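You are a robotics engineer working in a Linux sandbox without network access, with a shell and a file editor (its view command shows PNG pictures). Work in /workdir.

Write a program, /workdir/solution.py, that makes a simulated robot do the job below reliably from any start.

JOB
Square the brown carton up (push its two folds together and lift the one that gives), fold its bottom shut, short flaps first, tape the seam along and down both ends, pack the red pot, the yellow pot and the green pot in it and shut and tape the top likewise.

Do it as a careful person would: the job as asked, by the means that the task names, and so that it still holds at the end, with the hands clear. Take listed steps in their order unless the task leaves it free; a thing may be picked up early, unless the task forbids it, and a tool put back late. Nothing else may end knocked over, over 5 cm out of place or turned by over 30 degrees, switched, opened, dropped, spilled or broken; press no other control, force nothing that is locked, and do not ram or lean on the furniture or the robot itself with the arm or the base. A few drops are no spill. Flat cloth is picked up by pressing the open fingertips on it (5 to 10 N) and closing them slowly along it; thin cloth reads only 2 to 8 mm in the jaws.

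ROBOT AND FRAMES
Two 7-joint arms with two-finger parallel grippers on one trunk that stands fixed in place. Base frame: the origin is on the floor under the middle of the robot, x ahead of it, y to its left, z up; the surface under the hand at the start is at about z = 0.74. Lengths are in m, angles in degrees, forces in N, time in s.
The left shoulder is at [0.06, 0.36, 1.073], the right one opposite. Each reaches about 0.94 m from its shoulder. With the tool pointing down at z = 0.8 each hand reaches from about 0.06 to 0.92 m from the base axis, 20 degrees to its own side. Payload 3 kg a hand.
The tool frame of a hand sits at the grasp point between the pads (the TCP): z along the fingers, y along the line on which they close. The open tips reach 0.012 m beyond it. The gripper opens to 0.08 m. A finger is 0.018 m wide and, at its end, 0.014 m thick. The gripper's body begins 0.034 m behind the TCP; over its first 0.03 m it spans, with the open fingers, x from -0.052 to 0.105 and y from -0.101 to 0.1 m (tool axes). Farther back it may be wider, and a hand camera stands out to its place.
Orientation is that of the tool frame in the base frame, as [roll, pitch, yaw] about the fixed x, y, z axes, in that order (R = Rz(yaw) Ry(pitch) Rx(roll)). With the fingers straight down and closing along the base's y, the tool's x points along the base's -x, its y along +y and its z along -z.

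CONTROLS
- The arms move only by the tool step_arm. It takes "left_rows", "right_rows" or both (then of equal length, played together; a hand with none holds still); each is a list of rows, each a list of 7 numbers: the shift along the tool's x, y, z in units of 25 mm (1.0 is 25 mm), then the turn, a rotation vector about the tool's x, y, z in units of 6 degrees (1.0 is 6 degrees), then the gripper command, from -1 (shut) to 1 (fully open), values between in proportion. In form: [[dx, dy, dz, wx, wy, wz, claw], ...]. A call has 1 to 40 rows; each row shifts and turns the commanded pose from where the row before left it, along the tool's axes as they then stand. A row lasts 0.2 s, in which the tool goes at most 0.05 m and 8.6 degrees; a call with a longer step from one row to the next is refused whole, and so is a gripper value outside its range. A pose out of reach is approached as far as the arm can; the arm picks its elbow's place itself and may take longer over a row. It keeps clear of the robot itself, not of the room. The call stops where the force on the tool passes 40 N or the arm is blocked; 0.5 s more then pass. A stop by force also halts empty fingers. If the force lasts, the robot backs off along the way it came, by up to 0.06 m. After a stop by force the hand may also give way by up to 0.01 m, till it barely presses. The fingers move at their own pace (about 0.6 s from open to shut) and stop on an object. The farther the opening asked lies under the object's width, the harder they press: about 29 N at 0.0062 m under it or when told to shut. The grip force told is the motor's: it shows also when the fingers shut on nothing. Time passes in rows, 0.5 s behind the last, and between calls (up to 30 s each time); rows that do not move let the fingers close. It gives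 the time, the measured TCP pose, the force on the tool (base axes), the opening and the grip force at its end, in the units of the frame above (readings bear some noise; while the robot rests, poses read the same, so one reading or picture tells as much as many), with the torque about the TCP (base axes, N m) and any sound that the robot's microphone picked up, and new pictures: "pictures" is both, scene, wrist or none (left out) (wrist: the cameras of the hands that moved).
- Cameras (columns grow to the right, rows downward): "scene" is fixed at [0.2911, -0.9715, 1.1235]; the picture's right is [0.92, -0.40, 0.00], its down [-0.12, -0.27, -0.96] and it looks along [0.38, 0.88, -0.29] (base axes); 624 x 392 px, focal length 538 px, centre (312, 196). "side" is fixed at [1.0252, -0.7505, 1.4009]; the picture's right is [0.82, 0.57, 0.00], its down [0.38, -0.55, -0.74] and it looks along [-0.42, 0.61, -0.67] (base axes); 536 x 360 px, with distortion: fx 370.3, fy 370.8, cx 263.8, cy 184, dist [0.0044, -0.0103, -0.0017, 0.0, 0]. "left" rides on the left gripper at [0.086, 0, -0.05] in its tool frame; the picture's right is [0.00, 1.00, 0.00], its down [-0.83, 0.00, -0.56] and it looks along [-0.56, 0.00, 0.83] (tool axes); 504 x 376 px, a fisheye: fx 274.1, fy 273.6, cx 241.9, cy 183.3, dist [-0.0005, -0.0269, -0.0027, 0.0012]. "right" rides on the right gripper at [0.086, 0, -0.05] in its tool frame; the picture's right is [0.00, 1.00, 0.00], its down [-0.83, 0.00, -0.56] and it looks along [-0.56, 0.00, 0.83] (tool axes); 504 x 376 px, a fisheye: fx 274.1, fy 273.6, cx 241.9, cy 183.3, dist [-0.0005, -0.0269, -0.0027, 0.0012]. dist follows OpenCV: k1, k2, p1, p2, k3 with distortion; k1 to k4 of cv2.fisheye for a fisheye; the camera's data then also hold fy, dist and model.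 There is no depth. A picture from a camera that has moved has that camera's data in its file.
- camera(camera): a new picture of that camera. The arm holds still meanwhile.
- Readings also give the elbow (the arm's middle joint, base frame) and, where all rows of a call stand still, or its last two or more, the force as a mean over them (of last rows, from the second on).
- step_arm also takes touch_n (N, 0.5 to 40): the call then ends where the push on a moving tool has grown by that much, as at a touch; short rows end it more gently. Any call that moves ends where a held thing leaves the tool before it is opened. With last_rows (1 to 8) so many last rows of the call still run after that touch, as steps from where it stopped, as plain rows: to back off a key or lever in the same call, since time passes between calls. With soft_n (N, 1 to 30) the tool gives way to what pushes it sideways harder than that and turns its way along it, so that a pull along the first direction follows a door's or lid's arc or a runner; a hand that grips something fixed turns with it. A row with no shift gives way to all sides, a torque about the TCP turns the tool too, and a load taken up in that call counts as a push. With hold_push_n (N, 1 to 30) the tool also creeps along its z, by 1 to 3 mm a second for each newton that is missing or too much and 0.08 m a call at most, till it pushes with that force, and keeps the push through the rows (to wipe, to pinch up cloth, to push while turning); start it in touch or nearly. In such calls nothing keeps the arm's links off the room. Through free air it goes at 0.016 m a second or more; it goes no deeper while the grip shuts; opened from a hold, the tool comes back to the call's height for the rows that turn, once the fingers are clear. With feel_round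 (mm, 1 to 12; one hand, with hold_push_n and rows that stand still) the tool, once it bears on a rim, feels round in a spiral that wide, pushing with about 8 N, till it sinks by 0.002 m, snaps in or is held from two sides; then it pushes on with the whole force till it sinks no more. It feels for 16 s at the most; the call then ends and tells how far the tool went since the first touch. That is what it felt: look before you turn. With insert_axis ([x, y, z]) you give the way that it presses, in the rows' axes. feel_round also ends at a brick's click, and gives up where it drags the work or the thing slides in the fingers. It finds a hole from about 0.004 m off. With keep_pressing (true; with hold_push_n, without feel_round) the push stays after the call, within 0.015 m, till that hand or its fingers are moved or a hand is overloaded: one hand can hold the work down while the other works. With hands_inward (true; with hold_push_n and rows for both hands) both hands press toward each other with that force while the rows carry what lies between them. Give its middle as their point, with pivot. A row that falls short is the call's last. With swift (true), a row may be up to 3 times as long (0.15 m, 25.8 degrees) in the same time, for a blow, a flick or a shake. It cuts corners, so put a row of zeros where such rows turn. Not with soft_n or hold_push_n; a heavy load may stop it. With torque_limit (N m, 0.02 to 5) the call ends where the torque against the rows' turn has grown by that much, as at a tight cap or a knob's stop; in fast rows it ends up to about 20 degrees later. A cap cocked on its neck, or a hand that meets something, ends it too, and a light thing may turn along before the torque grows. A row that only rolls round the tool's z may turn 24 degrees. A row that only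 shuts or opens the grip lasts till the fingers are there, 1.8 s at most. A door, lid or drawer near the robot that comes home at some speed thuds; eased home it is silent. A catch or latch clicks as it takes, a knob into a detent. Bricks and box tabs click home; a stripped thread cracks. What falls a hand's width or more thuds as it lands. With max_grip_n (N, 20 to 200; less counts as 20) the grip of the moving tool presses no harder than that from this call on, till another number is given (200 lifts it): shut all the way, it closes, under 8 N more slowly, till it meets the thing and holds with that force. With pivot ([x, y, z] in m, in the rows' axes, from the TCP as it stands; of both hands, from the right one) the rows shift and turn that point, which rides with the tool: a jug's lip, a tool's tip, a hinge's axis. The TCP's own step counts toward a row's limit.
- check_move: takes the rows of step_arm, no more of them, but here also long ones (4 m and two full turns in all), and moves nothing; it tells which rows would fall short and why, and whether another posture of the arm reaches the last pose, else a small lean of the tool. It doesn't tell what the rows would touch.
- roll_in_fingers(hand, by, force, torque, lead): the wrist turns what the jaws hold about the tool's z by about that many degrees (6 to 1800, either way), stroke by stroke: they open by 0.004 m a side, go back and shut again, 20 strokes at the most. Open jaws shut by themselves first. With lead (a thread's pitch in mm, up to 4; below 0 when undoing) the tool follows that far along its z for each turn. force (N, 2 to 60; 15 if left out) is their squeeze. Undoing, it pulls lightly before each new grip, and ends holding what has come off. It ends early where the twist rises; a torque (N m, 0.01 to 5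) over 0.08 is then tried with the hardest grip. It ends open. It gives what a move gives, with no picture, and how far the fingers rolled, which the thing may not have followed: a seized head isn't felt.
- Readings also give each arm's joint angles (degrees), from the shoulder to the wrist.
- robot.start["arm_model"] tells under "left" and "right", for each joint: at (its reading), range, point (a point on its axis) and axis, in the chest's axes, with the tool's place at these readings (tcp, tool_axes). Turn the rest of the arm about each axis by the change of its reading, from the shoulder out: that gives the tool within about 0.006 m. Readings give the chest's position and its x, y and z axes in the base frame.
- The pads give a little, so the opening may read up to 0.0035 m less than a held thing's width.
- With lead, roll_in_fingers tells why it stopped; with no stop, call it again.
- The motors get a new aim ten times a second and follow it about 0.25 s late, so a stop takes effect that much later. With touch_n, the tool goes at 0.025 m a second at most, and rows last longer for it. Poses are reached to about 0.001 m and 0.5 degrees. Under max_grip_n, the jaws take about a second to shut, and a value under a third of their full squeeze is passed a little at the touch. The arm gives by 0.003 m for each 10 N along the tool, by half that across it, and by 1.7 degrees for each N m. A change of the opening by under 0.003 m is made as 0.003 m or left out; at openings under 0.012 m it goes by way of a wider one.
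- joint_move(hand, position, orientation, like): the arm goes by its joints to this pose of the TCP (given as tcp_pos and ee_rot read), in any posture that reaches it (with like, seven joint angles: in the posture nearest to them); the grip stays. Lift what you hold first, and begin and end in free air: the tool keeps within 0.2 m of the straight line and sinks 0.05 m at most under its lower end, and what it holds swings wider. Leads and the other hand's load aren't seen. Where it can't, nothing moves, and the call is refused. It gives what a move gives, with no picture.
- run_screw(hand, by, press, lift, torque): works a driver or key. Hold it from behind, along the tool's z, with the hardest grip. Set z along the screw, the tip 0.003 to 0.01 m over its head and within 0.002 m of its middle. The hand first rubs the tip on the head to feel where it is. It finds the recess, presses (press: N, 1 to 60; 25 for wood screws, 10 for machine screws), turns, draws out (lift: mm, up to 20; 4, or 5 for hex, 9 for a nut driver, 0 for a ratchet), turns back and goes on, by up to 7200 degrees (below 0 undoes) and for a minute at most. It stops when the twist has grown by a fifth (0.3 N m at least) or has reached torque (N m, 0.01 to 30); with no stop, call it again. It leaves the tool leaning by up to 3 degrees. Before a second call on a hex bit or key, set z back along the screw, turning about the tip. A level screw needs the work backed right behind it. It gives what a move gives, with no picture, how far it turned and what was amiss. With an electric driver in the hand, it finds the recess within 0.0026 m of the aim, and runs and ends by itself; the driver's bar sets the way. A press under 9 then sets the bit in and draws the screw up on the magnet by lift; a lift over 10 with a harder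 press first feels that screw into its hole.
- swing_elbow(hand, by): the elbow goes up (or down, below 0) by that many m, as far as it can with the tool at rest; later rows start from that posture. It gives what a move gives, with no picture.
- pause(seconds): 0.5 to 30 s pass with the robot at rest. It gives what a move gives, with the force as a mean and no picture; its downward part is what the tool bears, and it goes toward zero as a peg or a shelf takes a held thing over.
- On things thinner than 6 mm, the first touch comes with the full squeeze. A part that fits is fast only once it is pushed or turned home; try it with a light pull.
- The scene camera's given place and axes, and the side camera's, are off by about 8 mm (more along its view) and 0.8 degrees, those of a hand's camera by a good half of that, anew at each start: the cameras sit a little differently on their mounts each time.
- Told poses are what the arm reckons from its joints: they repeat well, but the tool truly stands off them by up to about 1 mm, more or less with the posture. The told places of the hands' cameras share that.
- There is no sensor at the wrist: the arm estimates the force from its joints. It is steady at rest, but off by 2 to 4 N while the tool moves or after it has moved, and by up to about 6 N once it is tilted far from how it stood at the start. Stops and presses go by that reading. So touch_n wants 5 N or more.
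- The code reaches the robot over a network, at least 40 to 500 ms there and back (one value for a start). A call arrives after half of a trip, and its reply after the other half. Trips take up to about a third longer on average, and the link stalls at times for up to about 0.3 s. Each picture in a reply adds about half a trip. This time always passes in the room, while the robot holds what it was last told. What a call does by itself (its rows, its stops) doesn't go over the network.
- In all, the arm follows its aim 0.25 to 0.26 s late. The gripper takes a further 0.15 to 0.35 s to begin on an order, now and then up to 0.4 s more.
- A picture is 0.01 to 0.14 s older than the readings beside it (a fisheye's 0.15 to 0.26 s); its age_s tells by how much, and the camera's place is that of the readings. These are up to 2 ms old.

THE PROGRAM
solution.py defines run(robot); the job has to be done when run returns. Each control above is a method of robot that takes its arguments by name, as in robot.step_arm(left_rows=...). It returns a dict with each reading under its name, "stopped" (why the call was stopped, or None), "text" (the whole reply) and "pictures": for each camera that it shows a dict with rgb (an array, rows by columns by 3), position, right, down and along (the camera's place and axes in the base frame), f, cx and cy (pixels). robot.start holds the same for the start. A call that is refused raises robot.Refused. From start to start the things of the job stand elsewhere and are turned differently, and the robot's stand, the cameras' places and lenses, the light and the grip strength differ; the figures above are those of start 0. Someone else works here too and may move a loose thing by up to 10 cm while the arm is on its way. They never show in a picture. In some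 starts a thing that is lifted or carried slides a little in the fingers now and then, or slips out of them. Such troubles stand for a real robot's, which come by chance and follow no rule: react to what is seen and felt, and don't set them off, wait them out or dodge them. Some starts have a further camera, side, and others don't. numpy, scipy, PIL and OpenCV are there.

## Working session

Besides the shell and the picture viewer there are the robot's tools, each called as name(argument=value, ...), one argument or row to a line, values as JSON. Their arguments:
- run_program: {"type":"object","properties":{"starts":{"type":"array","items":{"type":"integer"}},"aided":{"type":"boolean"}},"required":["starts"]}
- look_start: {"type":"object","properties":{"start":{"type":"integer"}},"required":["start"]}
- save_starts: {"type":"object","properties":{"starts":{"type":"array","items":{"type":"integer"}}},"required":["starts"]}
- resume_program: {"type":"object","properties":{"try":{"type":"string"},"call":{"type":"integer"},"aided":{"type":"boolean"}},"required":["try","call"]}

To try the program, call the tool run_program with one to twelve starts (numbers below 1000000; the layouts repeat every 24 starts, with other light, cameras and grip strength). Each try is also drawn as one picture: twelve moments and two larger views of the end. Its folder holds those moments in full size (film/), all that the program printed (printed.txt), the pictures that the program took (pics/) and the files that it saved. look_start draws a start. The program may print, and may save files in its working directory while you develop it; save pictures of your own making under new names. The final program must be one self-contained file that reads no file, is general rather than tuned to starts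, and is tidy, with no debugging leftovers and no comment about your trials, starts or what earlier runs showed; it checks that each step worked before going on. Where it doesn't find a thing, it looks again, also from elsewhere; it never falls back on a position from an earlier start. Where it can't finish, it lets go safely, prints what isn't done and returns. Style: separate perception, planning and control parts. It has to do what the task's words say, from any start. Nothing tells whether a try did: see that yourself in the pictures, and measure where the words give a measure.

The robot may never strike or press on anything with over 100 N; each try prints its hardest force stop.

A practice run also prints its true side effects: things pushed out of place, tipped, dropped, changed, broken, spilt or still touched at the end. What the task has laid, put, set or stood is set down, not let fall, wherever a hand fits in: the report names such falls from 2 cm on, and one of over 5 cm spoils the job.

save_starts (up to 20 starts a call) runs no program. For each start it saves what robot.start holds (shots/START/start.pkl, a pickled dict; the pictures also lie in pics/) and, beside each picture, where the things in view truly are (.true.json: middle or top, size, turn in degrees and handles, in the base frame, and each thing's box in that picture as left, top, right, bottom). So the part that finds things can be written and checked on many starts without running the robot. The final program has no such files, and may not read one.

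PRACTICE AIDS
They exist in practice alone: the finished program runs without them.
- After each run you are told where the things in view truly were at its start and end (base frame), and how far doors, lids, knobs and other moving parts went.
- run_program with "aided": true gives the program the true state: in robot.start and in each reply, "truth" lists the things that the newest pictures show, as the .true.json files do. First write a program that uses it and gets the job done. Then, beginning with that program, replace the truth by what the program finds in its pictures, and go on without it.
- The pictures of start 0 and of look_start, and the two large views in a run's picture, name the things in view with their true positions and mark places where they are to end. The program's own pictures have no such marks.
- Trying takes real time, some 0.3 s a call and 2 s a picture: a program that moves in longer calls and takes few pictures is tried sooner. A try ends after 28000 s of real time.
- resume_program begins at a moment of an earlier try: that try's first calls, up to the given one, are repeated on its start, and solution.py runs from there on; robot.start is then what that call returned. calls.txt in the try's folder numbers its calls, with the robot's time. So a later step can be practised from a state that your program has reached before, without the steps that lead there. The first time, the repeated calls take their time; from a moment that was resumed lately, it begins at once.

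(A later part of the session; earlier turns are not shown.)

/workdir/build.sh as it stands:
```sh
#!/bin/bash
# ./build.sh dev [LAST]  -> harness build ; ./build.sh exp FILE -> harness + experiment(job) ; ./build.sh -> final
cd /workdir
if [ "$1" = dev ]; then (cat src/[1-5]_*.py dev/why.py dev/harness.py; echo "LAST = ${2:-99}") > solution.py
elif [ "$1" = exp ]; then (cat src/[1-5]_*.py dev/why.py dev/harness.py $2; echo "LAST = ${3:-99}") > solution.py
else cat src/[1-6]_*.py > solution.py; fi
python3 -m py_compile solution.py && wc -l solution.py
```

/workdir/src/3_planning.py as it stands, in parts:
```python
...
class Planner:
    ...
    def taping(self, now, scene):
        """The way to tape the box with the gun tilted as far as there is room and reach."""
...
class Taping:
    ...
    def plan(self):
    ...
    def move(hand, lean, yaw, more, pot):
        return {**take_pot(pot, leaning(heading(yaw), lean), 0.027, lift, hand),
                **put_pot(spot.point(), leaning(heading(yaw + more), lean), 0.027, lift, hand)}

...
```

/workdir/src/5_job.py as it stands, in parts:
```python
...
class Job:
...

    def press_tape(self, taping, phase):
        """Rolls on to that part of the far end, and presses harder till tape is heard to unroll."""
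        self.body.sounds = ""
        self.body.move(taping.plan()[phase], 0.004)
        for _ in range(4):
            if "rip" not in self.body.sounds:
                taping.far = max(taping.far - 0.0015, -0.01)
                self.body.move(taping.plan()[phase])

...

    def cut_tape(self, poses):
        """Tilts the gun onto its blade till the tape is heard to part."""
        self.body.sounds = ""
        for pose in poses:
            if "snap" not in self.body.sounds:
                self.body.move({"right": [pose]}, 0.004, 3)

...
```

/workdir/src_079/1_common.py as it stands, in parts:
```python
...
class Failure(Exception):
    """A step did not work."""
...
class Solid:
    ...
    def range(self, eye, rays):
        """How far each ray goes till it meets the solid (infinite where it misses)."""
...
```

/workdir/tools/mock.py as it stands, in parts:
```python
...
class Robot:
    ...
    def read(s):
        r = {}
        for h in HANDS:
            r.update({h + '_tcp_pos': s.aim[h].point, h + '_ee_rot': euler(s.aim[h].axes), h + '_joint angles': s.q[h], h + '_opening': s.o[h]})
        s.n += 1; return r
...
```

```bash
cd /workdir && sed -n 420,800p src/3_planning.py
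```

```text
def camera_pose(target, azimuth, tilt, distance, opening=OPEN):
    """The tool pose that looks at the target from that side, `tilt` off the vertical."""
    back = heading(azimuth) * sind(tilt) + Z * cosd(tilt)
    axes = leaning(heading(azimuth), tilt - 30)
    return Pose(target + distance * back - axes @ vec(0.086, 0, -0.05), axes, opening)


def overview(forward=0.0):
    """Poses from which the two hand cameras see the whole table."""
    return {"left": [Pose(vec(0.42 + forward, 0.14, 1.16), DOWN, OPEN)],
            "right": [Pose(vec(0.42 + forward, -0.38, 1.16), DOWN, OPEN)]}


def views_of(target, azimuth, tilt, distance):
    """Camera poses for that view, then for ones less and less like it."""
    for aside, steeper in itertools.product((0, 15, -15, 30, -30, 50, -50), (0, 10)):
        yield camera_pose(target, azimuth + aside, tilt - steeper, distance)


def end_views(box):
    """For each hand, poses from which it sees an end of the box."""
    return {hand: views_of(box.point(side * LENGTH / 2, z=box.rim - 0.03), box.yaw + azimuth, 50, 0.3)
            for hand, side, azimuth in (("left", -1, 150), ("right", 1, -45))}


def stand_off(place):
    """Where the hands wait, with the work place in view of both."""
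    middle = place.point(z=TABLE + 0.1)
    return {"left": [camera_pose(middle, 125, 36, 0.44)], "right": [camera_pose(middle, -125, 36, 0.44)]}


def make_room(place):
    """Where the right hand waits while the left one leans over the box."""
    return {"right": [shifted(stand_off(place)["right"][0], -0.15 * Y)]}


def drag(flat, goal):
    """Flat fingertips on the carton's middle slide it over the table."""
    def press(tube, height):
        return tips_at(tube.point(0.09, z=TABLE + 0.0119 + height), leaning(-tube.left, 0), OPEN)

    phases = {"over": [press(flat, 0.11)], "near": [press(flat, 0.01)], "press": [press(flat, -0.002)],
              "slide": [press(goal, -0.002)], "off": [press(goal, 0.11)]}
    return {name: {"right": way} for name, way in phases.items()}


def square_up(tube):
    """The folds are pushed together and the right one lifted; then it is bent well past square."""
    way = tube.ahead
    fold, hinge = tube.point(-LENGTH / 2, z=TABLE + CARD), tube.point(LENGTH / 2, z=TABLE + CARD)

    def brace(angle, push, up=0.0):
        lean = np.interp(angle, (30, 40, 60), (0, 5, 20))
        axes = leaning(-way, lean)
        tip = fold + (push - 0.0058 * sind(lean)) * way + (0.018 * sind(lean) - 0.0015 + up) * Z
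        return tips_at(tip + 0.009 * axes[:, 0], axes, 0.05)

    def lift(angle, push, up=0.0):
        edge = hinge + WIDTH * (way * cosd(angle) + Z * max(0, sind(angle) - 0.035))
        return tips_at(edge + (0.009 - push) * way + (up - 0.0015) * Z, leaning(way, 0), 0.05)

    def straddle(angle, push, down=0.0):
        axes = frame(-Z * cosd(15) - way * sind(15), -tube.left)
        ridge = hinge + WIDTH * (way * cosd(angle) + Z * sind(angle)) + CARD * Z
        depth = OPEN * sind(15)
        out = CARD * sind(angle) - depth * math.tan(math.radians(min(15, 90 - angle)))
        return tips_at(ridge - (depth + down) * Z + (out - push) * way + OPEN / 2 * axes[:, 1], axes, OPEN)

    def pressed(angle, push):
        """The ridge is pressed down so that the carton does not slide once the left hand has gone."""
        return straddle(angle, push, np.interp(angle, (17, 40, 65, 82, 110, 138), (-0.004, 0, 0.002, 0.009, 0.009, 0.003)))

    if tube.skew < 12:
        first = [(tube.skew, 0), (tube.skew, 0.015), (12, 0.013), (20, 0.007), (30, 0.005), (45, 0.004), (55, 0.003)]
        rest, phases = 17, {
            "over": {"left": [brace(0, -0.012, 0.1)], "right": [lift(tube.skew, -0.012, 0.1)]},
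            "beside": {"left": [brace(0, -0.012, up) for up in (0.02, 0)],
                       "right": [lift(tube.skew, -0.012, up) for up in (0.02, 0)]},
            "start": {"left": [brace(0, push) for _, push in first[:4]], "right": [lift(*step) for step in first[:4]]},
            "lift": {"left": [brace(0, push) for _, push in first[4:]], "right": [lift(*step) for step in first[4:]]},
            "ease": {"right": [lift(45, 0), lift(30, 0), lift(15, 0), lift(15, -0.02), lift(15, -0.02, 0.05)]},
            "straddle": {"right": [straddle(17, -0.015, -0.04), straddle(17, -0.015, -0.004)]}}
    else:
        rest = tube.skew
        phases = {name: {"left": [brace(rest, -0.012, up)], "right": [straddle(rest, -0.015, -0.004 - up)]}
                  for name, up in (("over", 0.1), ("beside", 0))}
    rising = np.linspace(rest, 82, 8)
    return {
        **phases,
        "raise": {"left": [brace(angle, 0.0025) for angle in rising], "right": [pressed(angle, 0.0025) for angle in rising]},
        "release": {"left": [brace(82, -0.01, 0.002), brace(82, -0.03, 0.02)]},
        "aside": {"left": [brace(0, -0.06, 0.06), brace(0, -0.06, 0.1), brace(0, -0.14, 0.22)]},
        "bend": {"right": [pressed(angle, 0.001) for angle in range(90, 139, 8)]},
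        "back": {"right": [straddle(angle, 0, 0.002) for angle in range(130, 69, -10)] + [straddle(60, -0.02, -0.04)]},
        "off": {"right": [straddle(60, -0.02, -0.12)]},
    }


def stand_up(tube, place):
    """The upper bottom flap is pinched, and the tube swung on end and set at the work place."""
    forward, reach = tube.left, HEIGHT + 2 * FLAP - 0.018
    pinch = tube.point(WIDTH * cosd(tube.skew), 0.018 - HEIGHT / 2 - FLAP, TABLE + 1.5 * CARD + WIDTH * sind(tube.skew))
    level = frame(forward, tube.ahead)
    end = place.point(-WIDTH / 2 * cosd(tube.skew), -WIDTH / 2, TABLE + reach - 0.001)
    swing = [Pose(at_height(pinch + (end - pinch) * (1 - cosd(tilt)), TABLE + 0.022 + reach * sind(tilt) + WIDTH * cosd(tilt)),
                  frame(forward * cosd(tilt) - Z * sind(tilt), tube.ahead), 0) for tilt in range(0, 91, 10)]
    upright = leaning(-place.ahead, 0)
    return {
        "over": {"right": [Pose(pinch - 0.08 * forward + 0.12 * Z, frame(forward - 0.6 * Z, tube.ahead), 0.05)]},
        "reach": {"right": [Pose(pinch - 0.06 * forward, level, 0.05), Pose(pinch, level, 0.05)]},
        "swing": {"right": swing + [Pose(end + 0.02 * Z, upright, 0)]},
        "set": {"right": [Pose(end, upright, 0)]},
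        "off": {"right": [Pose(end + 0.02 * Z, upright, 0.03), Pose(end + 0.1 * Z, upright, 0.03)]},
    }


def fold_short_flaps(box):
    """One finger of each hand bends a short flap down into the box, so that it stays level."""
    def push(side, inward, height, opening):
        tip = box.point(side * (LENGTH / 2 + 0.0155 - inward + opening / 2), z=box.rim - SHORT_DROP + height + 0.0019)
        return tips_at(tip, leaning(-side * box.left, 12), opening)

    phases = {
        "over": [(-0.018, 0.13, 0.02)],
        "beside": [(-0.018, 0.05, 0.02)],
        "fold": [(0, 0.05, 0.03), (0.01, 0.048, 0.045), (0.02, 0.044, 0.06), (0.03, 0.035, OPEN),
                 (0.034, 0.02, OPEN), (0.034, 0.002, OPEN)],
        "bend": [(0.034, -0.037, OPEN), (0.026, -0.037, OPEN)],
        "off": [(0.034, -0.035, OPEN), (0.034, 0.03, OPEN), (0.02, 0.13, OPEN)],
    }
    return {name: mirrored(push, steps, left=-1) for name, steps in phases.items()}


def flap_axes(box, side, angle):
    """A long flap's hinge, the way to its free edge and its outer normal."""
    out = side * box.left
    return (box.point(z=box.rim) + (WIDTH + CARD) / 2 * out,
            Z * cosd(angle) - out * sind(angle), out * cosd(angle) + Z * sind(angle))


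def fold_long_flaps(box):
    """Both hands crease the long flaps down onto the short ones."""
    def push(side, angle, lean=35, along=0.055, off=0.0, up=0.0):
        hinge, way, normal = flap_axes(box, side, angle)
        axes = leaning(side * box.left, lean)
        if angle < 0:
            tip = hinge + FLAP * way + CARD / 2 * normal + (0.0095 + off) * side * box.left - 0.023 * Z
        else:
            tip = hinge + along * way + (0.002 + off) * normal + 0.009 * axes[:, 0] * np.clip(8 * axes[:, 0] @ normal, -1, 1)
        return tips_at(tip + up * Z, axes, 0.05)

    first = min(*box.long_flaps, -1)
    phases = {
        "over": [(first, 0, 0.055, 0.015, 0.08)],
        "beside": [(first, 0, 0.055, 0.015)],
        "fold": [(angle, 0) for angle in np.linspace(first, -1, 5)] + [
            (0, 0), (10, 5), (20, 20), (30,), (45,), (60,), (75, 35, 0.05), (90, 35, 0.05)],
        "off": [(75, 35, 0.05), (60,), (45,), (30,), (15,), (15, 35, 0.11, 0.02)],
    }
    return {name: mirrored(push, steps) for name, steps in phases.items()}


def spread_long_flaps(box):
    """Both hands bend the long flaps outward, so that a hand fits between them."""
    def push(side, angle, along=0.055, off=0.0):
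        hinge, way, normal = flap_axes(box, side, -angle)
        axes = leaning(side * box.left, 10)
        tip = hinge + along * way - (CARD / 2 + off) * normal - 0.009 * axes[:, 0] * np.clip(8 * axes[:, 0] @ normal, -1, 1)
        return tips_at(tip, axes, 0.05)

    phases = {
        "over": [(20, 0.17)],
        "inside": [(0, 0.11, 0.015), (0, 0.055, 0.015)],
        "bend": [(angle,) for angle in range(0, 106, 15)],
        "off": [(90,), (75,), (60,), (45,), (30,), (30, 0.2)],
    }
    return {name: mirrored(push, steps) for name, steps in phases.items()}


def turn_over(box):
    """The box is clamped between the fingertips; the right hand turns it about the left one."""
    def pivot(z, squeeze):
        axes = frame(-box.left * cosd(8) - Z * sind(8), Z)
        return tips_at(box.point(0, WIDTH / 2 + CARD + 0.00125 - squeeze, z - 0.009), axes, 0)

    def crank(z, squeeze, angle):
        side, tilt = turn(box.left, angle) @ -Z, 8 * cosd(angle)
        axes = frame(box.left * cosd(tilt) + side * sind(tilt), side)
        return tips_at(box.point(0, squeeze - WIDTH / 2 - CARD - 0.009 * abs(sind(tilt)), z), axes, OPEN)

    grasp = box.rim - 0.062
    high, low = grasp + 0.06, TABLE + 0.0635
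    phases = {
        "over": [(grasp + 0.12, -0.05, 0)],
        "beside": [(grasp, -0.02, 0)],
        "clamp": [(grasp, 0.008, 0)],
        "lift": [(high, 0.008, 0)],
        "turn": [(high, 0.008, angle) for angle in range(15, 181, 15)],
        "set": [(low, 0.008, 180)],
        "off": [(low, -0.02, 180), (low + 0.16, -0.05, 180)],
    }
    return {name: {"left": [pivot(*step[:2]) for step in steps], "right": [crank(*step) for step in steps]}
            for name, steps in phases.items()}


def handle_gun(gun):
    """The right hand comes down on the gun's handle; "set" is the same with the gun in it."""
    grip = Pose(gun.point(GUN_GRIP, z=GUN_MIDDLE), leaning(-gun.ahead, 0), 0.06)
    phases = {"over": [shifted(grip, 0.12 * Z)], "grip": [shifted(grip, 0.04 * Z), grip],
              "lift": [shifted(grip, 0.2 * Z, 0)], "lower": [shifted(grip, 0.03 * Z, 0)],
              "set": [shifted(grip, 0 * Z, 0)], "off": [shifted(grip, 0.12 * Z)]}
    return {name: {"right": way} for name, way in phases.items()}


ROLLER_IN_HAND = vec(GUN_GRIP - ROLLER[0], -0.034, 0)


def over_seam(box, along, up, aside=0.0):
    """The pose with one finger over each long flap."""
    return Pose(box.point(along, aside, box.rim + up), leaning(-box.ahead, 0), 0.07)


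def slide_box(box, goal):
    """The left fingers press on the middle of the lid and slide the box over the table."""
    phases = {"over": [over_seam(box, 0, 0.12)], "near": [over_seam(box, 0, 0.06)],
              "slide": [over_seam(box, 0, 0.0055), over_seam(goal, 0, 0.0055)], "off": [over_seam(goal, 0, 0.12)]}
    return {name: {"left": way} for name, way in phases.items()}


def hold_flaps(box):
    """The left fingers press both long flaps down at the near end."""
    phases = {"over": [(0.12,)], "near": [(0.06,)], "press": [(0.0055,)], "off": [(0.044,), (0.124, 0.15)]}
    return {name: {"left": [over_seam(box, -0.08, *step) for step in steps]} for name, steps in phases.items()}


def hold_box(box):
    """The left fingers press on the lid beside the seam."""
    def press(up, aside=0.0):
        return tips_at(box.point(0.02, 0.058 + aside, box.rim + 0.0067 + up), leaning(box.left, 35), OPEN)
    return {"over": {"left": [press(0.1, 0.08)]}, "near": {"left": [press(0.015)]}, "press": {"left": [press(-0.01)]},
            "off": {"left": [press(0.09, 0.1)]}}


@dataclass
class Taping:
    """The gun rolls up the far end, along the seam and down the near end, where it cuts.

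    The more it is tilted at the far end, the less the roller's push twists it in the fingers.
    It rounds the near edge widely, since the tape's pull may have drawn the box that way.
    """
    box: Box
    tilt: float                 # at the far end
    sag: float = 0.0            # by how much the gun has turned in the fingers under its weight
    far: float = 0.0            # how much farther out than expected the roller met each face
    top: float = 0.0
    near: float = 0.005

    REACH = LENGTH / 2 + 0.0155

    def roller_at(self, along, up, tilt):
        """The pose with the roller there, from the middle of the lid; tilt 0 hangs the gun upright."""
        axes = frame(self.box.left, Z * cosd(tilt) + self.box.ahead * sind(tilt))
        point = self.box.point(along, z=self.box.rim + CARD / 2 + self.top + up) - axes @ ROLLER_IN_HAND
        return Pose(point, axes @ turn(Y, -self.sag), 0)

    def plan(self):
        def at_far(out, up, tilt=self.tilt):
            return self.roller_at(self.REACH + out, up, tilt)

        def at_near(out, up, tilt=-60):
            return self.roller_at(-self.REACH - out, up, tilt)

        def cut(tilt):
            return at_near(near + max(0, 0.023 * cosd(tilt) + 0.014 * sind(tilt) - 0.012), tail, tilt)

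        far, near, tail = self.far - 0.003, self.near - 0.005, -0.05
        slide = -0.8 * self.far * math.tan(math.radians(self.tilt + 11))     # pushed harder, the roller slides down
        phases = {
            "over": [shifted(at_far(0.025, 0.04, 0), -0.06 * self.box.left)],
            "beside": [at_far(0.012, 0.01, self.tilt / 2)],
            "ready": [at_far(0.008, -0.045)],
            "low": [at_far(far, slide - 0.045)],
            "middle": [at_far(far - 0.001, slide - 0.027)],
            "high": [at_far(far - 0.002, min(slide - 0.009, -0.002))],
            "rise": [at_far(far - 0.002, -0.002), at_far(far - 0.004, 0.008), at_far(min(far - 0.008, -0.014), 0.017),
                     at_far(-0.0255, 0.017, -5)],
            "top": [at_far(-0.0285, 0.006, -10)],
            "begin": [self.roller_at(0.05, 0.006, -10)],
            "seam": [self.roller_at(-0.05, 0.006, -10), at_near(-0.0225, 0.006, -15)],
            "round": [at_near(-0.0215, 0.016, -20), at_near(0, 0.017), at_near(0.014, 0.008), at_near(0.014, -0.017)],
            "near": [at_near(near, -0.017)],
            "down": [at_near(near, tail)],
            "cut": [cut(tilt) for tilt in (-50, -46, -43, -40, -37, -34)],
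            "off": [at_near(near + 0.04, tail, -40), at_near(near + 0.04, 0.07, -25)],
        }
        return {name: {"right": way} for name, way in phases.items()}

    def beginning(self):
        """The part of the way during which the left hand holds the flaps."""
        plan = self.plan()
        return joined(plan, list(plan)[:list(plan).index("seam")])

    def together(self):
        """How many poses of the planned path that part takes."""
        ways = self.beginning()
        return len(subdivide({"right": ways["right"][0]}, ways, *PLANNING_STEP)["right"])


def take_pot(pot, axes, grip_height, lift, hand):
    """A pot is gripped from above and lifted."""
    grip = Pose(pot.point(z=TABLE + grip_height), axes, 0.074)
    phases = {"over": [shifted(grip, 0.085 * Z)], "grip": [shifted(grip, 0.04 * Z), grip],
              "lift": [shifted(grip, lift * Z, 0)]}
    return {name: {hand: way} for name, way in phases.items()}


def put_pot(foot, axes, grip_height, lift, hand):
    """The pot in the hand is set with its foot there, coming from `lift` above the table."""
    rest = Pose(foot + grip_height * Z, axes, 0)
    high = TABLE + lift - foot[2]
    phases = {"carry": [shifted(rest, high * Z)], "lower": [shifted(rest, min(high, 0.022) * Z)], "set": [rest],
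              "off": [shifted(rest, 0.002 * Z, 0.068), shifted(rest, max(high, 0.085) * Z, 0.068)]}
    return {name: {hand: way} for name, way in phases.items()}


GRIP_YAWS = (180, 210, 150, 240, 120, 270, 90, 300, 60, 330, 30, 0)


def parking_moves(scene, colour, spot):
    """Ways to take a pot to the spot, the plainest first. It is kept low where the way is free."""
    line = np.linspace(scene.pots[colour].point(z=TABLE + 0.035), spot.point(z=TABLE + 0.035), 20)
    others = Obstacles([solid for name, other in scene.pots.items() if name != colour for solid in pot_solids(other)])
    lift = 0.017 if others.gap(np.c_[line, np.full(20, POT_RADIUS)]) > 0.03 else 0.047

    def move(hand, lean, yaw, more, pot):
        return {**take_pot(pot, leaning(heading(yaw), lean), 0.027, lift, hand),
                **put_pot(spot.point(), leaning(heading(yaw + more), lean), 0.027, lift, hand)}

    for (hand, lean), yaw, more in itertools.product(
            [("left", 0), ("left", -20), ("right", 0), ("right", -20), ("left", -38), ("right", -38)], GRIP_YAWS, (0, 45, -45)):
        yield functools.partial(move, hand, lean, yaw, more)


# The pots stand in a zigzag across the middle of the box, out of the short flaps' swing. The hand
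# nearly fills the box, so it leans to get there: (along, left, side of the camera, lean away from it).
PACKING = [(-0.0205, 0.046, 1, 31), (-0.0205, -0.046, -1, 31), (0.0205, 0.0, -1, 15)]
PACKING_GRIP, PACKING_LIFT, PACKING_TILT = 0.035, 0.185, 13


def fetching_moves(box, number):
    """Ways to take a pot with the lean that it needs in the box, the plainest first."""
    _, _, side, lean = PACKING[number]
    for turned in (0, -30, 30, -60, 60, -90, 90, -120, 120, -150, 150, 180):
        axes = leaning(heading(box.yaw + 90 * side + turned), -lean)
        yield functools.partial(take_pot, axes=axes, grip_height=PACKING_GRIP, lift=PACKING_LIFT, hand="left")


def packing_move(box, number):
    """The pot goes in upright between the short flaps, and tilts its foot out to its place."""
    along, left, side, lean = PACKING[number]

    def held(height, share, opening=0.0):
        tilt = turn(box.left, -math.copysign(PACKING_TILT * share, along))
        foot = box.point(along * share, left * (0.75 + 0.25 * share), TABLE + height + POT_RADIUS * sind(PACKING_TILT))
        return Pose(foot + PACKING_GRIP * tilt[:, 2], tilt @ leaning(side * box.left, -lean), opening)

    phases = {"carry": [held(0.24, 0)], "lower": [held(0.09, 0), held(0.052, 1), held(0.023, 1)],
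              "set": [held(0.0045, 1)],
              "off": [held(height, share, 0.076) for height, share in ((0.0045, 1), (0.052, 1), (0.09, 0), (0.24, 0))]}
    return {name: {"left": way} for name, way in phases.items()}
```

```bash
cd /workdir && cat src/2_perception.py
```

```text
# ======================================================================================
# Perception
# ======================================================================================

def colour_masks(rgb):
    """The picture in units of the table's colour, and a mask for each colour of the job."""
    smooth = cv2.GaussianBlur(rgb.astype(np.float32), (0, 0), 0.8) + 2
    blueness = np.log(smooth[..., 2] / smooth[..., 0])
    lit = smooth[..., 1] > 50
    table = np.median(smooth[lit & (blueness > np.percentile(blueness[lit], 95) - 0.08)], axis=0)
    light = np.log(smooth / table)
    red, blue, level = light[..., 0] - light[..., 1], light[..., 2] - light[..., 1], light[..., 1]
    masks = {
        "table": (np.abs(red) < 0.06) & (np.abs(blue) < 0.09) & (red - blue < 0.11) & (level > -1.2),
        "card": (red > 0.26) & (red < 0.5) & (blue < -0.34) & (blue > -0.68) & (level > -1.5),
        "red": (red > 0.55) & (blue > -0.65) & (red > -1.8 * blue),
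        "yellow": (red > 0.05) & (red < 0.47) & (blue < -0.7),
        "green": (red < -0.17) & (blue < -0.25),
        "orange": (red > 0.47) & (blue < -0.6) & (red < -1.3 * blue),
        "white": (red > 0.03) & (red < 0.18) & (blue > -0.22) & (red - blue > 0.08) & (level > 0.05),
    }
    return rgb.astype(np.float32) / table, masks


class View:
    """A fisheye picture. `mount` is its camera's shared, learnt error of place and aim."""

    def __init__(self, picture, mount):
        self.image, self.masks = colour_masks(picture["rgb"])
        self.mount = mount
        self.told_eye = np.array(picture["position"], float)
        told = np.array([picture["right"], picture["down"], picture["along"]], float)
        self.told_axes = Rotation.from_matrix(told).as_matrix()
        self.focal = vec(picture["f"], picture.get("fy", picture["f"]))
        self.centre = vec(picture["cx"], picture["cy"])
        self.lens = np.r_[np.asarray(picture["dist"], float)[::-1], 1.0]

    @property
    def eye(self):
        return self.told_eye + self.mount[:3] @ self.told_axes

    @property
    def axes(self):
        return Rotation.from_rotvec(self.mount[3:]).as_matrix() @ self.told_axes

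    def project(self, points):
        local = (points - self.eye) @ self.axes.T
        radius = np.hypot(local[..., 0], local[..., 1]) + 1e-12
        angle = np.minimum(np.arctan2(radius, local[..., 2]), 1.6)
        bent = angle * np.polyval(self.lens, angle ** 2)
        return local[..., :2] * (bent / radius)[..., None] * self.focal + self.centre

    def rays(self, pixels):
        flat = (np.asarray(pixels, float) - self.centre) / self.focal
        bent = np.hypot(flat[..., 0], flat[..., 1]) + 1e-12
        angle = bent = np.minimum(bent, 1.3)
        for _ in range(8):
            angle = bent / np.polyval(self.lens, angle ** 2)
        sideways = flat / (np.linalg.norm(flat, axis=-1, keepdims=True) + 1e-12) * np.sin(angle)[..., None]
        return np.concatenate([sideways, np.cos(angle)[..., None]], axis=-1) @ self.axes

    def on_level(self, pixels, z):
        rays = self.rays(pixels)
        return self.eye + rays * ((z - self.eye[2]) / np.minimum(rays[..., 2], -1e-3))[..., None]

    def sample(self, image, pixels):
        """Values between the pixels; zero outside the picture."""
        grid = np.atleast_3d(np.moveaxis(pixels, -1, 0)).astype(np.float32)
        values = cv2.remap(image.astype(np.float32), grid[0], grid[1], cv2.INTER_LINEAR)
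        return values.reshape(pixels.shape[:-1] + image.shape[2:])

    def shows(self, colour, points):
        """Whether the picture has that colour where these points are."""
        return self.sample(self.masks[colour], self.project(points)) > 0.5

    def without(self, solids):
        """The view with no colours where these solids are."""
        hidden = np.zeros(self.image.shape[:2], np.uint8)
        for solid in solids:
            cv2.fillConvexPoly(hidden, cv2.convexHull(self.project(solid.corners).astype(np.int32)), 1)
        shown = cv2.dilate(hidden, np.ones((7, 7))) == 0
        view = copy.copy(self)
        view.masks = {colour: mask & shown for colour, mask in self.masks.items()}
        return view


def covered(solids, eye, rays):
    return np.min([solid.range(eye, rays) for solid in solids], axis=0) < np.inf


def outline_samples(view, solids):
    """Points on the solids' common outline: weights of their corners, pixels and normals."""
    corners = np.vstack([solid.corners for solid in solids])
    weights, middles, ways, first = [], [], [], 0
    for solid in solids:
        for i, j in solid.outline(view.eye) + first:
            count = int(np.clip(np.linalg.norm(np.diff(view.project(corners[[i, j]]), axis=0)) / 5, 1, 40))
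            share = (np.arange(count) + 0.5) / count
            block = np.zeros((count, len(corners)))
            block[:, i], block[:, j] = 1 - share, share
            weights.append(block)
            middles += [solid.corners.mean(axis=0)] * count
            ways += [unit(corners[j] - corners[i])] * count
        first += len(solid.corners)
    weights = np.vstack(weights)
    points = weights @ corners
    pixels = view.project(points)
    tangents = view.project(points + 1e-4 * np.array(ways)) - pixels
    normals = tangents[:, ::-1] * (1, -1) / (np.linalg.norm(tangents, axis=1, keepdims=True) + 1e-12)
    inward = view.project(points + 1e-3 * (np.array(middles) - points)) - pixels
    normals *= -np.sign(np.sum(normals * inward, axis=1))[:, None]
    inside = np.all((pixels > 3) & (pixels < np.array(view.image.shape[1::-1]) - 4), axis=1)
    keep = inside & ~covered(solids, view.eye, view.rays(pixels + 0.3 * normals))
    return weights[keep], pixels[keep], normals[keep]


def find_edges(view, pixels, normals, reach):
    """For each outline point, how far along its normal the table begins, if it does."""
    offsets = np.arange(-reach - 4, reach + 5)
    line = pixels[:, None] + offsets[:, None] * normals[:, None]
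    colours = view.sample(view.image, line)
    table = view.sample(view.masks["table"], line)
    slope = np.zeros(table.shape)
    slope[:, 1:-1] = np.linalg.norm(colours[:, 2:] - colours[:, :-2], axis=2)
    k = np.arange(4, len(offsets) - 4)
    fits = (table[:, k + 3] + table[:, k + 4] > 0.9) & (table[:, k - 1] + table[:, k - 2] < 0.8)
    peak = (slope[:, k] >= slope[:, k - 1]) & (slope[:, k] >= slope[:, k + 1]) & (slope[:, k] > 0.12)
    score = fits * peak * np.sqrt(slope[:, k]) / (1 + (offsets[k] / reach) ** 2)
    best, rows = k[score.argmax(axis=1)], np.arange(len(pixels))
    before, top, after = (slope[rows, best + step] for step in (-1, 0, 1))
    return offsets[best] + 0.5 * (after - before) / (2 * top - before - after + 1e-9), score.max(axis=1) > 0


def fit_outline(build, start, slack, views, reaches=(16, 8, 4, 3, 3), mounts=()):
    """Adjusts a model's values till its outline lies on the edges seen against the table.

    `build` makes the solids from the values and `slack` says how far each may be off.
    The cameras' `mounts` are adjusted along with them. Gives the values and the share
    of the outline's edges that agree.
    """
    count = len(start)
    prior = np.concatenate([start] + [np.zeros(6) for _ in mounts])
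    slack = np.concatenate([slack] + [np.repeat([0.004, 0.008], 3) for _ in mounts])
    values = np.concatenate([start, *mounts])

    def model(trial):
        for i, mount in enumerate(mounts):
            mount[:] = trial[count + 6 * i:count + 6 * i + 6]
        return build(trial[:count])

    def misses(trial, matches):
        corners = np.vstack([solid.corners for solid in model(trial)])
        return np.concatenate([np.sum((view.project(weights @ corners) - found) * normals, axis=1)
                               for view, weights, found, normals in matches])

    agreement = 0.0
    for reach in reaches:
        solids, matches = model(values), []
        for view in views:
            weights, pixels, normals = outline_samples(view, solids)
            if len(pixels):
                shift, seen = find_edges(view, pixels, normals, reach)
                matches.append((view, weights[seen], (pixels + shift[:, None] * normals)[seen], normals[seen]))
        if sum(len(match[1]) for match in matches) < 8:
            return values[:count], 0.0
        error = misses(values, matches)
        slopes = np.column_stack([(misses(values + 0.001 * step, matches) - error) / 0.001
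                                  for step in np.diag(slack)])
        change = np.zeros(len(values))
        for _ in range(8):
            trust = 1 / (1 + ((error + slopes @ change) / (0.2 * reach)) ** 2)
            change = -np.linalg.solve(slopes.T @ (slopes * trust[:, None]) + 4 * np.eye(len(values)),
                                      slopes.T @ (trust * error) + 4 * (values - prior) / slack)
        values = values + change * slack
        agreement = np.mean(np.abs(error + slopes @ change) < 1.5)
    model(values)
    return values[:count], agreement


def overlap(views, solids, colours, room):
    """How well the solids cover what has these colours, and nothing of the bare table (0 to 1)."""
    right = wrong = 0
    for view in views:
        pixels = np.stack(np.meshgrid(*(np.arange(0, n, 3) for n in view.image.shape[1::-1])), axis=-1)
        inside = covered(solids, view.eye, view.rays(pixels))
        around = cv2.dilate(inside.astype(np.uint8), np.ones((11, 11))).astype(bool) & ~inside
        around &= room.holds(view.on_level(pixels, TABLE))
        coloured = np.any([view.masks[colour][::3, ::3] for colour in colours], axis=0)
        right += np.sum(inside & coloured)
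        wrong += np.sum(inside & view.masks["table"][::3, ::3]) + np.sum(around & coloured)
    return right / (right + wrong + 15)


def search(views, marks, region, step, yaws):
    """The pose in the region at which marked points of a thing best show their colours."""
    xs, ys = (np.arange(low, high + step / 2, step) for low, high in region)
    places = np.stack(np.meshgrid(xs, ys, [0.0], indexing="ij"), axis=-1).reshape(-1, 1, 3)
    scores = np.zeros((len(yaws), len(places)))
    for view in views:
        for colour, points, weight in marks:
            votes = view.masks[colour].astype(np.float32)
            if colour != "table" and weight > 0:
                votes -= view.masks["table"]
            for i, yaw in enumerate(yaws):
                scores[i] += weight * view.sample(votes, view.project(places + points @ turn(Z, yaw).T)).mean(axis=1)
    i, j = np.unravel_index(scores.argmax(), scores.shape)
    return Thing(*places[j, 0, :2], yaws[i])


def circle(x, y, z, radius, count=8):
    angles = np.arange(count) * 2 * np.pi / count
    return np.c_[x + radius * np.cos(angles), y + radius * np.sin(angles), np.full(count, z)]


def pose_of(thing):
    return vec(thing.x, thing.y, thing.yaw)


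def find_room(views):
    """The table's near edge and its sides, and the leaflet."""
    xs, ys = np.arange(0.2, 1.0, 0.005), np.arange(-1.2, 0.9, 0.005)
    grid = np.stack(np.meshgrid(xs, ys, [TABLE], indexing="ij"), axis=-1)[:, :, 0]
    table = np.any([view.shows("table", grid) for view in views], axis=0).astype(np.uint8)
    table = cv2.morphologyEx(table, cv2.MORPH_OPEN, np.ones((7, 7))).astype(bool)
    if table.sum() < 4000:
        raise Failure("the table is not in view")
    edge = np.percentile(xs[table.argmax(axis=0)][table.any(axis=0)], 30)
    strip = table[(xs > edge + 0.03) & (xs < edge + 0.25)]
    room = Room(edge + 0.005, np.median(ys[::-1][strip[:, ::-1].argmax(axis=1)]), np.median(ys[strip.argmax(axis=1)]))

    across = np.linspace(-0.2, 0.2, 11)
    face = np.array([(0.364 * up, side, TABLE + up) for up in (0.008, 0.03, 0.1) for side in across])
    before = np.array([(-0.012, side, TABLE) for side in across])
    beside = np.array([(ahead, side, TABLE) for ahead in (0, 0.03) for side in (-0.23, 0.23)])
    marks = [("white", face, 2), ("white", before, -1), ("table", beside, 1)]
    guess = search(views, marks, ((edge + 0.2, edge + 0.65), (room.right, room.left)), 0.015, np.arange(-24, 25, 6))
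    values, _ = fit_outline(lambda v: leaflet_solids(Thing(*v)), pose_of(guess), vec(0.02, 0.03, 5), views, (8, 4, 3))
    if overlap(views, leaflet_solids(Thing(*values)), ["white"], room) > 0.5:
        room.leaflet = Thing(*values)
    return room


def find_pot(views, colour, scene):
    """The pot of that colour, if it stands on the table."""
    top = TABLE + POT_HEIGHT
    marks = [(colour, circle(0, 0, top, 0.021), 1), (colour, circle(0, 0, top, 0.04), -1),
             ("table", circle(0, 0, top, 0.04), 0.3), ("orange", circle(0, 0, top, 0.045), -1)]
    views = [view.without(lying_gun_solids(scene.gun)) for view in views] if scene.gun else views
    guess = search(views, marks, scene.room.region(0.02), 0.007, [0])
    values, agreement = fit_outline(lambda v: pot_solids(Thing(*v)), pose_of(guess)[:2], vec(0.01, 0.01), views, (10, 5, 3, 3))
    pot = Thing(*values)
    return pot if agreement > 0.6 and overlap(views, pot_solids(pot), [colour], scene.room) > 0.55 else None


def find_gun(views, room):
    """The tape gun, if it lies on the table."""
    top = GUN_MIDDLE + 0.0255
    handle = np.array([(ahead, 0, GUN_MIDDLE + 0.012) for ahead in np.linspace(-0.05, 0.05, 5)])
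    hub = vec(*ROLL, 0)
    roll = search(views, [("orange", circle(0, 0, top, 0.044), 1), ("red", circle(0, 0, top, 0.022), 1)],
                  room.region(0.03), 0.008, [0])
    middle = search(views, [("red", handle - hub, 1)], ((roll.x, roll.x), (roll.y, roll.y)), 1, np.arange(-180, 180, 2))
    start = vec(*middle.point(-hub[0], -hub[1])[:2], middle.yaw)
    values, agreement = fit_outline(lambda v: lying_gun_solids(Thing(*v)), start, vec(0.01, 0.01, 4), views, (10, 5, 3, 3))
    gun = Thing(*values)
    return gun if agreement > 0.55 and overlap(views, lying_gun_solids(gun), ["red", "orange"], room) > 0.75 else None


def find_carton(views, guesses, room, spread=0.14, turns=30, least=0.85):
    """The carton in the best fitting of the guessed shapes, at the guessed place or near it."""
    def searched(guess):
        shares = np.random.default_rng(0).uniform(0.03, 0.97, (10, 3))
        inner = np.vstack([s.corners[0] + shares @ (s.corners[[1, 3, 4]] - s.corners[0]) for s in guess.solids()])
        place = search(views, [("card", (inner - guess.point(z=0)) @ turn(Z, guess.yaw), 1)],
                       [(c - spread, c + spread) for c in (guess.x, guess.y)],
                       0.014, guess.yaw + np.arange(-turns, turns + 1, 7.5))
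        return replace(guess, x=place.x, y=place.y, yaw=place.yaw)

    best, best_worth = None, 0.0
    for start in itertools.chain(guesses, map(searched, guesses)):
        values, agreement = fit_outline(lambda v: start.changed(v).solids(), *start.freedom(), views, (20, 12, 6, 4, 3, 3))
        found = start.changed(values)
        quality = overlap(views, found.solids(), ["card", "orange"], room)
        if quality > least and agreement > least - 0.45 and quality + 0.2 * agreement > best_worth:
            best, best_worth = found, quality + 0.2 * agreement
        if best_worth > 1.12:
            break
    return best


def calibrate(views, scene, mounts):
    """Learns the cameras' mounts from all that lies on the table, and sharpens its places."""
    colours = list(scene.pots)

    def things(v):
        pots = {colour: Thing(*v[6 + 2 * i:8 + 2 * i]) for i, colour in enumerate(colours)}
        return replace(scene, carton=Tube(*v[:3]), gun=Thing(*v[3:6]), pots=pots)

    start = np.concatenate([pose_of(scene.carton), pose_of(scene.gun)]
                           + [pose_of(scene.pots[colour])[:2] for colour in colours])
    slack = vec(*[0.02, 0.02, 5] * 2, *[0.02, 0.02] * len(colours))
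    values, agreement = fit_outline(lambda v: things(v).solids(), start, slack, views, (16, 10, 6, 4, 3, 3), mounts)
    return things(values), agreement


def handle_width(view):
    """How wide the held gun's handle looks, in pixels: it changes much if the gun tilts in the fingers."""
    return np.median(view.masks["red"][60:180].sum(axis=1))


def taped(views, box, points, normal):
    """The share of these points on the box at which a view shows a band that is more orange than the card."""
    across = np.linspace(-0.008, 0.008, 9)[:, None] * box.left
    seen = np.zeros(len(points), bool)
    for view in views:
        if unit(view.eye - points.mean(axis=0)) @ normal > 0.25:
            patches = [view.sample(view.image, view.project(points[:, None] + side * box.left + across)).mean(axis=1)
                       for side in (0, -0.05, 0.05)]
            middle, *sides = (np.log((patch[:, 0] + 0.01) / (patch[:, 1] + 0.01)) for patch in patches)
            seen |= middle > np.maximum(*sides) + 0.055
    return seen.mean()


def seam_is_taped(views, box):
    points = np.array([box.point(along, z=box.rim + CARD) for along in np.linspace(-0.095, 0.095, 12)])
    return min(box.long_flaps) > 78 and taped(views, box, points, Z) > 0.9


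def end_is_taped(views, box, side):
    points = np.array([box.point(side * (LENGTH / 2 + CARD), z=box.rim - down) for down in (0.018, 0.026, 0.034)])
    return taped(views, box, points, side * box.ahead) > 0.9


def pot_in_box(views, colour, box):
    """Whether the views show that colour inside the box."""
    inside = np.array([box.point(along, left, TABLE + POT_HEIGHT) for along in np.linspace(-0.1, 0.1, 41)
                       for left in np.linspace(-0.07, 0.07, 29)])
    return any(view.shows(colour, inside).sum() > 25 for view in views)
```

```bash
cd /workdir && cat dev/harness.py dev/why.py; cat tools/summ.py; ls; ls runs 2>/dev/null | tail
```

```text
# ---------------- DEV HARNESS ----------------
import sys, pickle, glob, time, traceback, os
np.set_printoptions(precision=4, suppress=True, linewidth=200)
LOG = []
def log(*a):
    with open('log.txt', 'a') as f: print(*a, file=f)
def fmt(t):
    if t is None: return 'None'
    return type(t).__name__[0] + '(' + ' '.join(('%.4f' if k in 'xy' else '%.1f') % v if np.isscalar(v) else '/'.join('%.0f' % a for a in v) for k, v in vars(t).items()) + ')'
TRUTH = {}; COUNT = [0]; JOB = []
_call = Body.call
def call(self, name, **a):
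    COUNT[0] += 1
    try: r = _call(self, name, **a)
    except Failure as f:
        if isinstance(f, Refusal): COUNT[0] -= 1
        log('  #%d FAIL %s %s' % (COUNT[0], name, str(f)[:130]), *(['REFUSED', a['hand'], {h: q.round().tolist() for h, q in self.postures().items()}, np.round(a['like']).tolist(), np.round(a['position'], 3).tolist()] if name == 'joint_move' else [])); raise
    for t in r.get('truth') or []:
        o = TRUTH.get(t['name']); TRUTH[t['name']] = t
        if name == 'camera' and JOB and ('pot' in t['name'] or 'gun' in t['name']):
            j = JOB[0]; hand = next((h for h, n in j.held.items() if t['name'] == ('red tape gun' if n == 'gun' else n + ' pot')), None)
            if hand:
                P = self.pose(hand, 0); open('log.txt', 'a').write(' INHAND %s %s tilt %s' % (t['name'][:6], ((vec(*t['centre']) - P.point) @ P.axes * 1000).round(), t.get('tilt')))
            elif o and apart(o['centre'], t['centre']) > 0.004: open('log.txt', 'a').write(' MOVED %s %s->%s tilt %s' % (t['name'][:6], o['centre'], t['centre'], t.get('tilt')))
    if name != 'camera':
        hs = [h for h in HANDS if h + '_rows' in a or a.get('hand') == h]
        import inspect
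        fr = next((f for f in inspect.stack()[1:] if f.frame.f_locals.get('self').__class__ is Job), None)
        src = (fr.code_context[0].strip().replace('self.body.', '')[:44] if fr else '')
        if name == 'joint_move' and np.abs(self.postures()[hs[0]] - a['like']).max() < 10 or 'way[:1]' in src: return r
        log(' #%d %.0fs %s' % (COUNT[0], r['clock'], src.replace('move(plan', '').replace('move(', '')), *['%s lag%s F%s o%.1f' % (h[0], ' '.join('%.1f' % v for v in self.lag(h) * 1000).join('[]'), ' '.join('%.0f' % v for v in r[h + '_wrist_force']).join('[]'), self.opening(h) * 1000) for h in hs],
            ('roller%s' % (self.lag('right', ROLLER_IN_HAND) * 1000).round(1)) if JOB and JOB[0].held.get('right') == 'gun' else '', r.get('heard', ''), 'G%.0f' % r[hs[0] + '_finger_force'] if 'grip(' in src else '', *(['q', self.postures()[hs[0]].round(), 'dq%.0f' % np.abs(self.postures()[hs[0]] - a['like']).max()] if name == 'joint_move' else []))
    else: open('log.txt', 'a').write(' #%d cam %s' % (COUNT[0], a['camera'][0]))
    return r
Body.call = call
def truth_text():
    T = TRUTH; c = T.get('brown carton'); o = ''
    if c: o += ' front %s yaw %s tilt %s' % (c['centre'], c['yaw'], c['tilt'])
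    for end in ('top', 'bottom'):
        k = ['brown carton %s %s flap' % (w, end) for w in ('front', 'back')]
        if all(x in T for x in k):
            m = (vec(*T[k[0]]['pivot']) + vec(*T[k[1]]['pivot'])) / 2
            if m[2] > 0.83: o += ' M %s' % m
    return o + ' ' + ' '.join(sorted(''.join(w[0] for w in n.split()[2:4]) + '=%.0f' % t['now'] for n, t in T.items() if 'now' in t and abs(t['now']) > 2 and 'left wall' not in n and 'back wall' not in n))
def spy(name, show):
    f = globals()[name]
    def g(*a, **k):
        r = f(*a, **k); log('    ' + name, show(r, *a)); return r
    globals()[name] = g
spy('find_carton', lambda r, *a: fmt(r) + ' |' + truth_text())
spy('find_pot', lambda r, v, c, *a: c + ' ' + fmt(r) + ' | %s' % TRUTH.get(c + ' pot', {}).get('centre'))
spy('find_gun', lambda r, *a: fmt(r) + ' | %s %s' % (TRUTH.get('red tape gun', {}).get('handles'), TRUTH.get('red tape gun', {}).get('yaw')))
_ov = overlap
def overlap(*a):
    r = _ov(*a); open('log.txt', 'a').write(' ov%.2f' % r); return r
spy('calibrate', lambda r, *a: '%.3f %s' % (r[1], [(m * 1000).round(1) for m in a[2]]))
_enter = Job.enter
def enter(self, ways, touched=(), load=(), apart_till=None):
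    s, tr = self.planner.postures(ways, self.body.postures(), self.scene, touched, load, apart_till)
    if s < 0.3: log('    low score %.2f' % s, why(self.planner, ways, tr, self.scene, touched, load, self.body.postures()) if tr else '')
    return _enter(self, ways, touched, load, apart_till)
Job.enter = enter
_view = Job.view
def view(self, hand):
    pic = self.body.picture(hand); v = View(pic, self.mounts[hand])
    pickle.dump((hand, {k: x for k, x in pic.items() if k != 'rgb'}, self.mounts[hand].copy(), pack(self), dict(TRUTH), self.body.pose(hand, 0)._asdict()), open('view%03d.pkl' % COUNT[0], 'wb'))
    return v
Job.view = view
def flat_(o):
    if isinstance(o, (Thing, Room, Scene)): return ('@', type(o).__name__, {k: flat_(v) for k, v in vars(o).items()})
    if isinstance(o, Pose): return ('@', 'Pose', o._asdict())
    if isinstance(o, dict): return {k: flat_(v) for k, v in o.items()}
    if isinstance(o, tuple): return tuple(flat_(v) for v in o)
    return o
def unflat(o):
    if isinstance(o, tuple) and len(o) == 3 and isinstance(o[0], str) and o[0] == '@': return globals()[o[1]](**{k: unflat(v) for k, v in o[2].items()})
    if isinstance(o, dict): return {k: unflat(v) for k, v in o.items()}
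    if isinstance(o, tuple): return tuple(unflat(v) for v in o)
    return o
def pack(job): return flat_({**{k: v for k, v in vars(job).items() if k not in ('body', 'planner')}, 'aim': job.body.aim})
_print = print
def print(*a, **k):
    if not k and sys.exc_info()[1] is not None and isinstance(sys.exc_info()[1], Failure): log('!! TROUBLE', str(sys.exc_info()[1])[:150]); a = [str(a[0])[:90]]
    _print(*a, **k)
_taping = Planner.taping
def taping(self, *a):
    r = _taping(self, *a); log('    tilt', r.tilt); return r
Planner.taping = taping
spy('handle_width', lambda r, *a: r)
spy('taped', lambda r, *a: '%.2f' % r)
spy('pot_in_box', lambda r, v, c, box: '%s %s' % (r, [(k, ((vec(*TRUTH[k + ' pot']['centre']) - box.point()) @ turn(Z, box.yaw) * 1000).round(), TRUTH[k + ' pot'].get('tilt')) for k in JOB[0].packed + [c]]))
def run(robot):
    first = 0
    if robot.start['clock'] > 0:
        for f in sorted(glob.glob('/workdir/runs/%s/state*.pkl' % globals().get('FROM', '*')), reverse=True):
            k, n, clock, pos, st, start = pickle.load(open(f, 'rb'))
            if 'FORCE' in globals():
                if FORCE in f: break
            elif -1 < robot.start['clock'] - clock < 12 and np.abs(pos - np.r_[robot.start['left_tcp_pos'], robot.start['right_tcp_pos']]).max() < 0.0006: break
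        else: raise SystemExit('no state')
        robot.start.update({k: v for k, v in start.items() if k not in robot.start})
        job = Job(robot); st = unflat(st); job.body.aim = st.pop('aim'); st.pop('carried', 0); vars(job).update(st); first = k; COUNT[0] = n
    else: job = Job(robot)
    JOB.append(job); start = {k: robot.start[k] for k in ('arm_model', 'chest axes', 'chest position')}
    if 'experiment' in globals() and not experiment(job): return
    for k, (name, step) in enumerate(job.steps()):
        if k < first: continue
        if k > LAST: break
        r = job.body.readings
        pickle.dump((k, COUNT[0], r['clock'], np.r_[r['left_tcp_pos'], r['right_tcp_pos']], pack(job), start), open('state%02d.pkl' % k, 'wb'))
        log('== %d %s call %d' % (k, name, COUNT[0]))
        try:
            if not job.attempt(step): log('FAILED', k, name); print('FAILED', k, name); return
        except Exception:
            log(traceback.format_exc()); print(traceback.format_exc()[-150:]); return
    log('== done'); print('done', COUNT[0], 'calls')
def why(P, ways, tr, sc, touched=(), load=(), now=None):
    paths = subdivide({h: w[0] for h, w in ways.items()}, ways, 0.04, 12); o = []
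    names = {**{k: v for k, v in loose_solids(sc).items()}, 'fixed': fixed_solids(sc.room)}
    for h, t in tr.items():
        A = P.arms[h]; B = A.balls(t); m = np.minimum(t - A.low, A.high - t)
        r = [A.solve(q[None], p, 0) for q, p in zip(t, paths[h])]; miss = np.array([x[1][0] for x in r]); mob = np.array([x[2][0] for x in r])
        if m.min() < 11: o.append('%s j%d m%.0f@%d' % (h[0], m.min(0).argmin() + 1, m.min(), m.min(1).argmin()))
        if miss.max() > 7e-4: o.append('%s miss%.3f@%d' % (h[0], miss.max(), miss.argmax()))
        if mob.min() < 0.035: o.append('%s mob%.3f@%d' % (h[0], mob.min(), mob.argmin()))
        for k, v in names.items():
            if not (k in touched and k != 'carton'):
                g = Obstacles(v).gap(B[:, :, None, :])
                if g.min() < 0.018: o.append('%s link%d-%s %.3f@%d' % (h[0], g.min(0).argmin(), k, g.min(), g.min(1).argmin()))
            if k not in touched and k != 'table':
                g = np.array([Obstacles(v).gap(hand_balls(*p, load)[:, None]) for p in paths[h]])
                if g.min() < 0.005: o.append('%s hand%d-%s %.3f@%d' % (h[0], g.min(0).argmin(), k, g.min(), g.min(1).argmin()))
    Bs = [P.arms[h].all_balls(tr[h] if h in tr else now[h][None], load if h in tr else ()) for h in HANDS]
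    n = len(Arm.RADII); g = min(gap_between(Bs[0][:, :n], Bs[1]).min(), gap_between(Bs[0], Bs[1][:, :n]).min())
    if g < 0.018: o.append('arms %.3f' % g)
    return '[' + ', '.join(o) + ' /%d]' % len(next(iter(paths.values())))
import sys, glob, re
for a in sys.argv[1:]:
    rng = [int(x) for x in a.split('-')]
    for n in range(rng[0], rng[-1] + 1):
        for d in glob.glob('/workdir/runs/%03d_*' % n):
            try: t = open(d + '/log.txt').read()
            except OSError: continue
            print('#####', d.split('/')[-1]); step = ''; last = {}
            for m in re.finditer(r'== (\d+) [^\n]*call (\d+)|== done|!! TROUBLE[^\n]*|FAILED[^\n]*|Traceback[\s\S]*|low score[^\n]*|MOVED [^#\n]*?tilt \S+|INHAND (.{6}) \[([^\]]*)\] tilt (\S+)|find_\w+ (?:\w+ )?None|dq\d+', t):
                s = m.group(0)
                if m.group(1): step = m.group(1) + '@' + m.group(2); last = {}; continue
                if s.startswith('INHAND'):
                    v = [float(x) for x in m.group(4).split()]; o = last.get(m.group(3)); last[m.group(3)] = v
                    if not o or max(abs(x - y) for x, y in zip(o, v)) < 3: continue
                    s = 'SLID %s %s->%s tilt %s' % (m.group(3), o, v, m.group(5))
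                if s.startswith('low') and float(s.split()[2]) > 0.1: continue
                c = re.findall(r'#(\d+)', t[:m.start()])
                print('  ', step, '#' + (c[-1] if c else ''), s[:200] if not s.startswith('Trace') else s[-500:])
__pycache__
build.sh
data
dev
mk.sh
pics
runs
shots
solution.py
src
src_062
src_079
start0
tools
v
079_start34
079_start35
079_start39
079_start41
079_start42
080_start39
081_start41
082_start41
083_start41
084_start41
```

```bash
cd /workdir && python3 - <<'E'
import re
s=open('src/5_job.py').read()
a=s.index('    def press_tape'); b=s.index('    def cut_tape')
s=s[:a]+'''    def press_tape(self, taping, phase, pushes=4):
        """Rolls on to that part of the far end, and presses harder till tape is heard to unroll."""
        self.body.sounds = ""
        self.body.move(taping.plan()[phase], 0.004)
        for _ in range(pushes):
            if "rip" not in self.body.sounds:
                taping.far = max(taping.far - 0.0015, -0.01)
                self.body.move(taping.plan()[phase])

    def start_tape(self, taping):
        self.press_tape(taping, "low", 6)
        if "rip" not in self.body.sounds:
            self.body.move(taping.plan()["ready"])
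            raise Failure("the tape does not stick")

'''+s[b:]
open('src/5_job.py','w').write(s)
E
./build.sh; ls runs | head -30; du -sh runs; df -h /workdir | tail -1
```

```text
2079 solution.py
003_start7
004_start17
005_start17
006_start17
007_start6
008_start6
009_start6
010_start6
011_start6
012_start6
013_start6
014_start6
015_start6
016_start6
017_start6
018_start6
019_start6
020_start6
021_start6
022_start6
023_start6
024_start6
025_start6
026_start6
027_start6
028_start6
029_start6
030_start6
031_start6
032_start6
2.4G	runs
/dev/vda        252G  4.0G   78G   5% /
```

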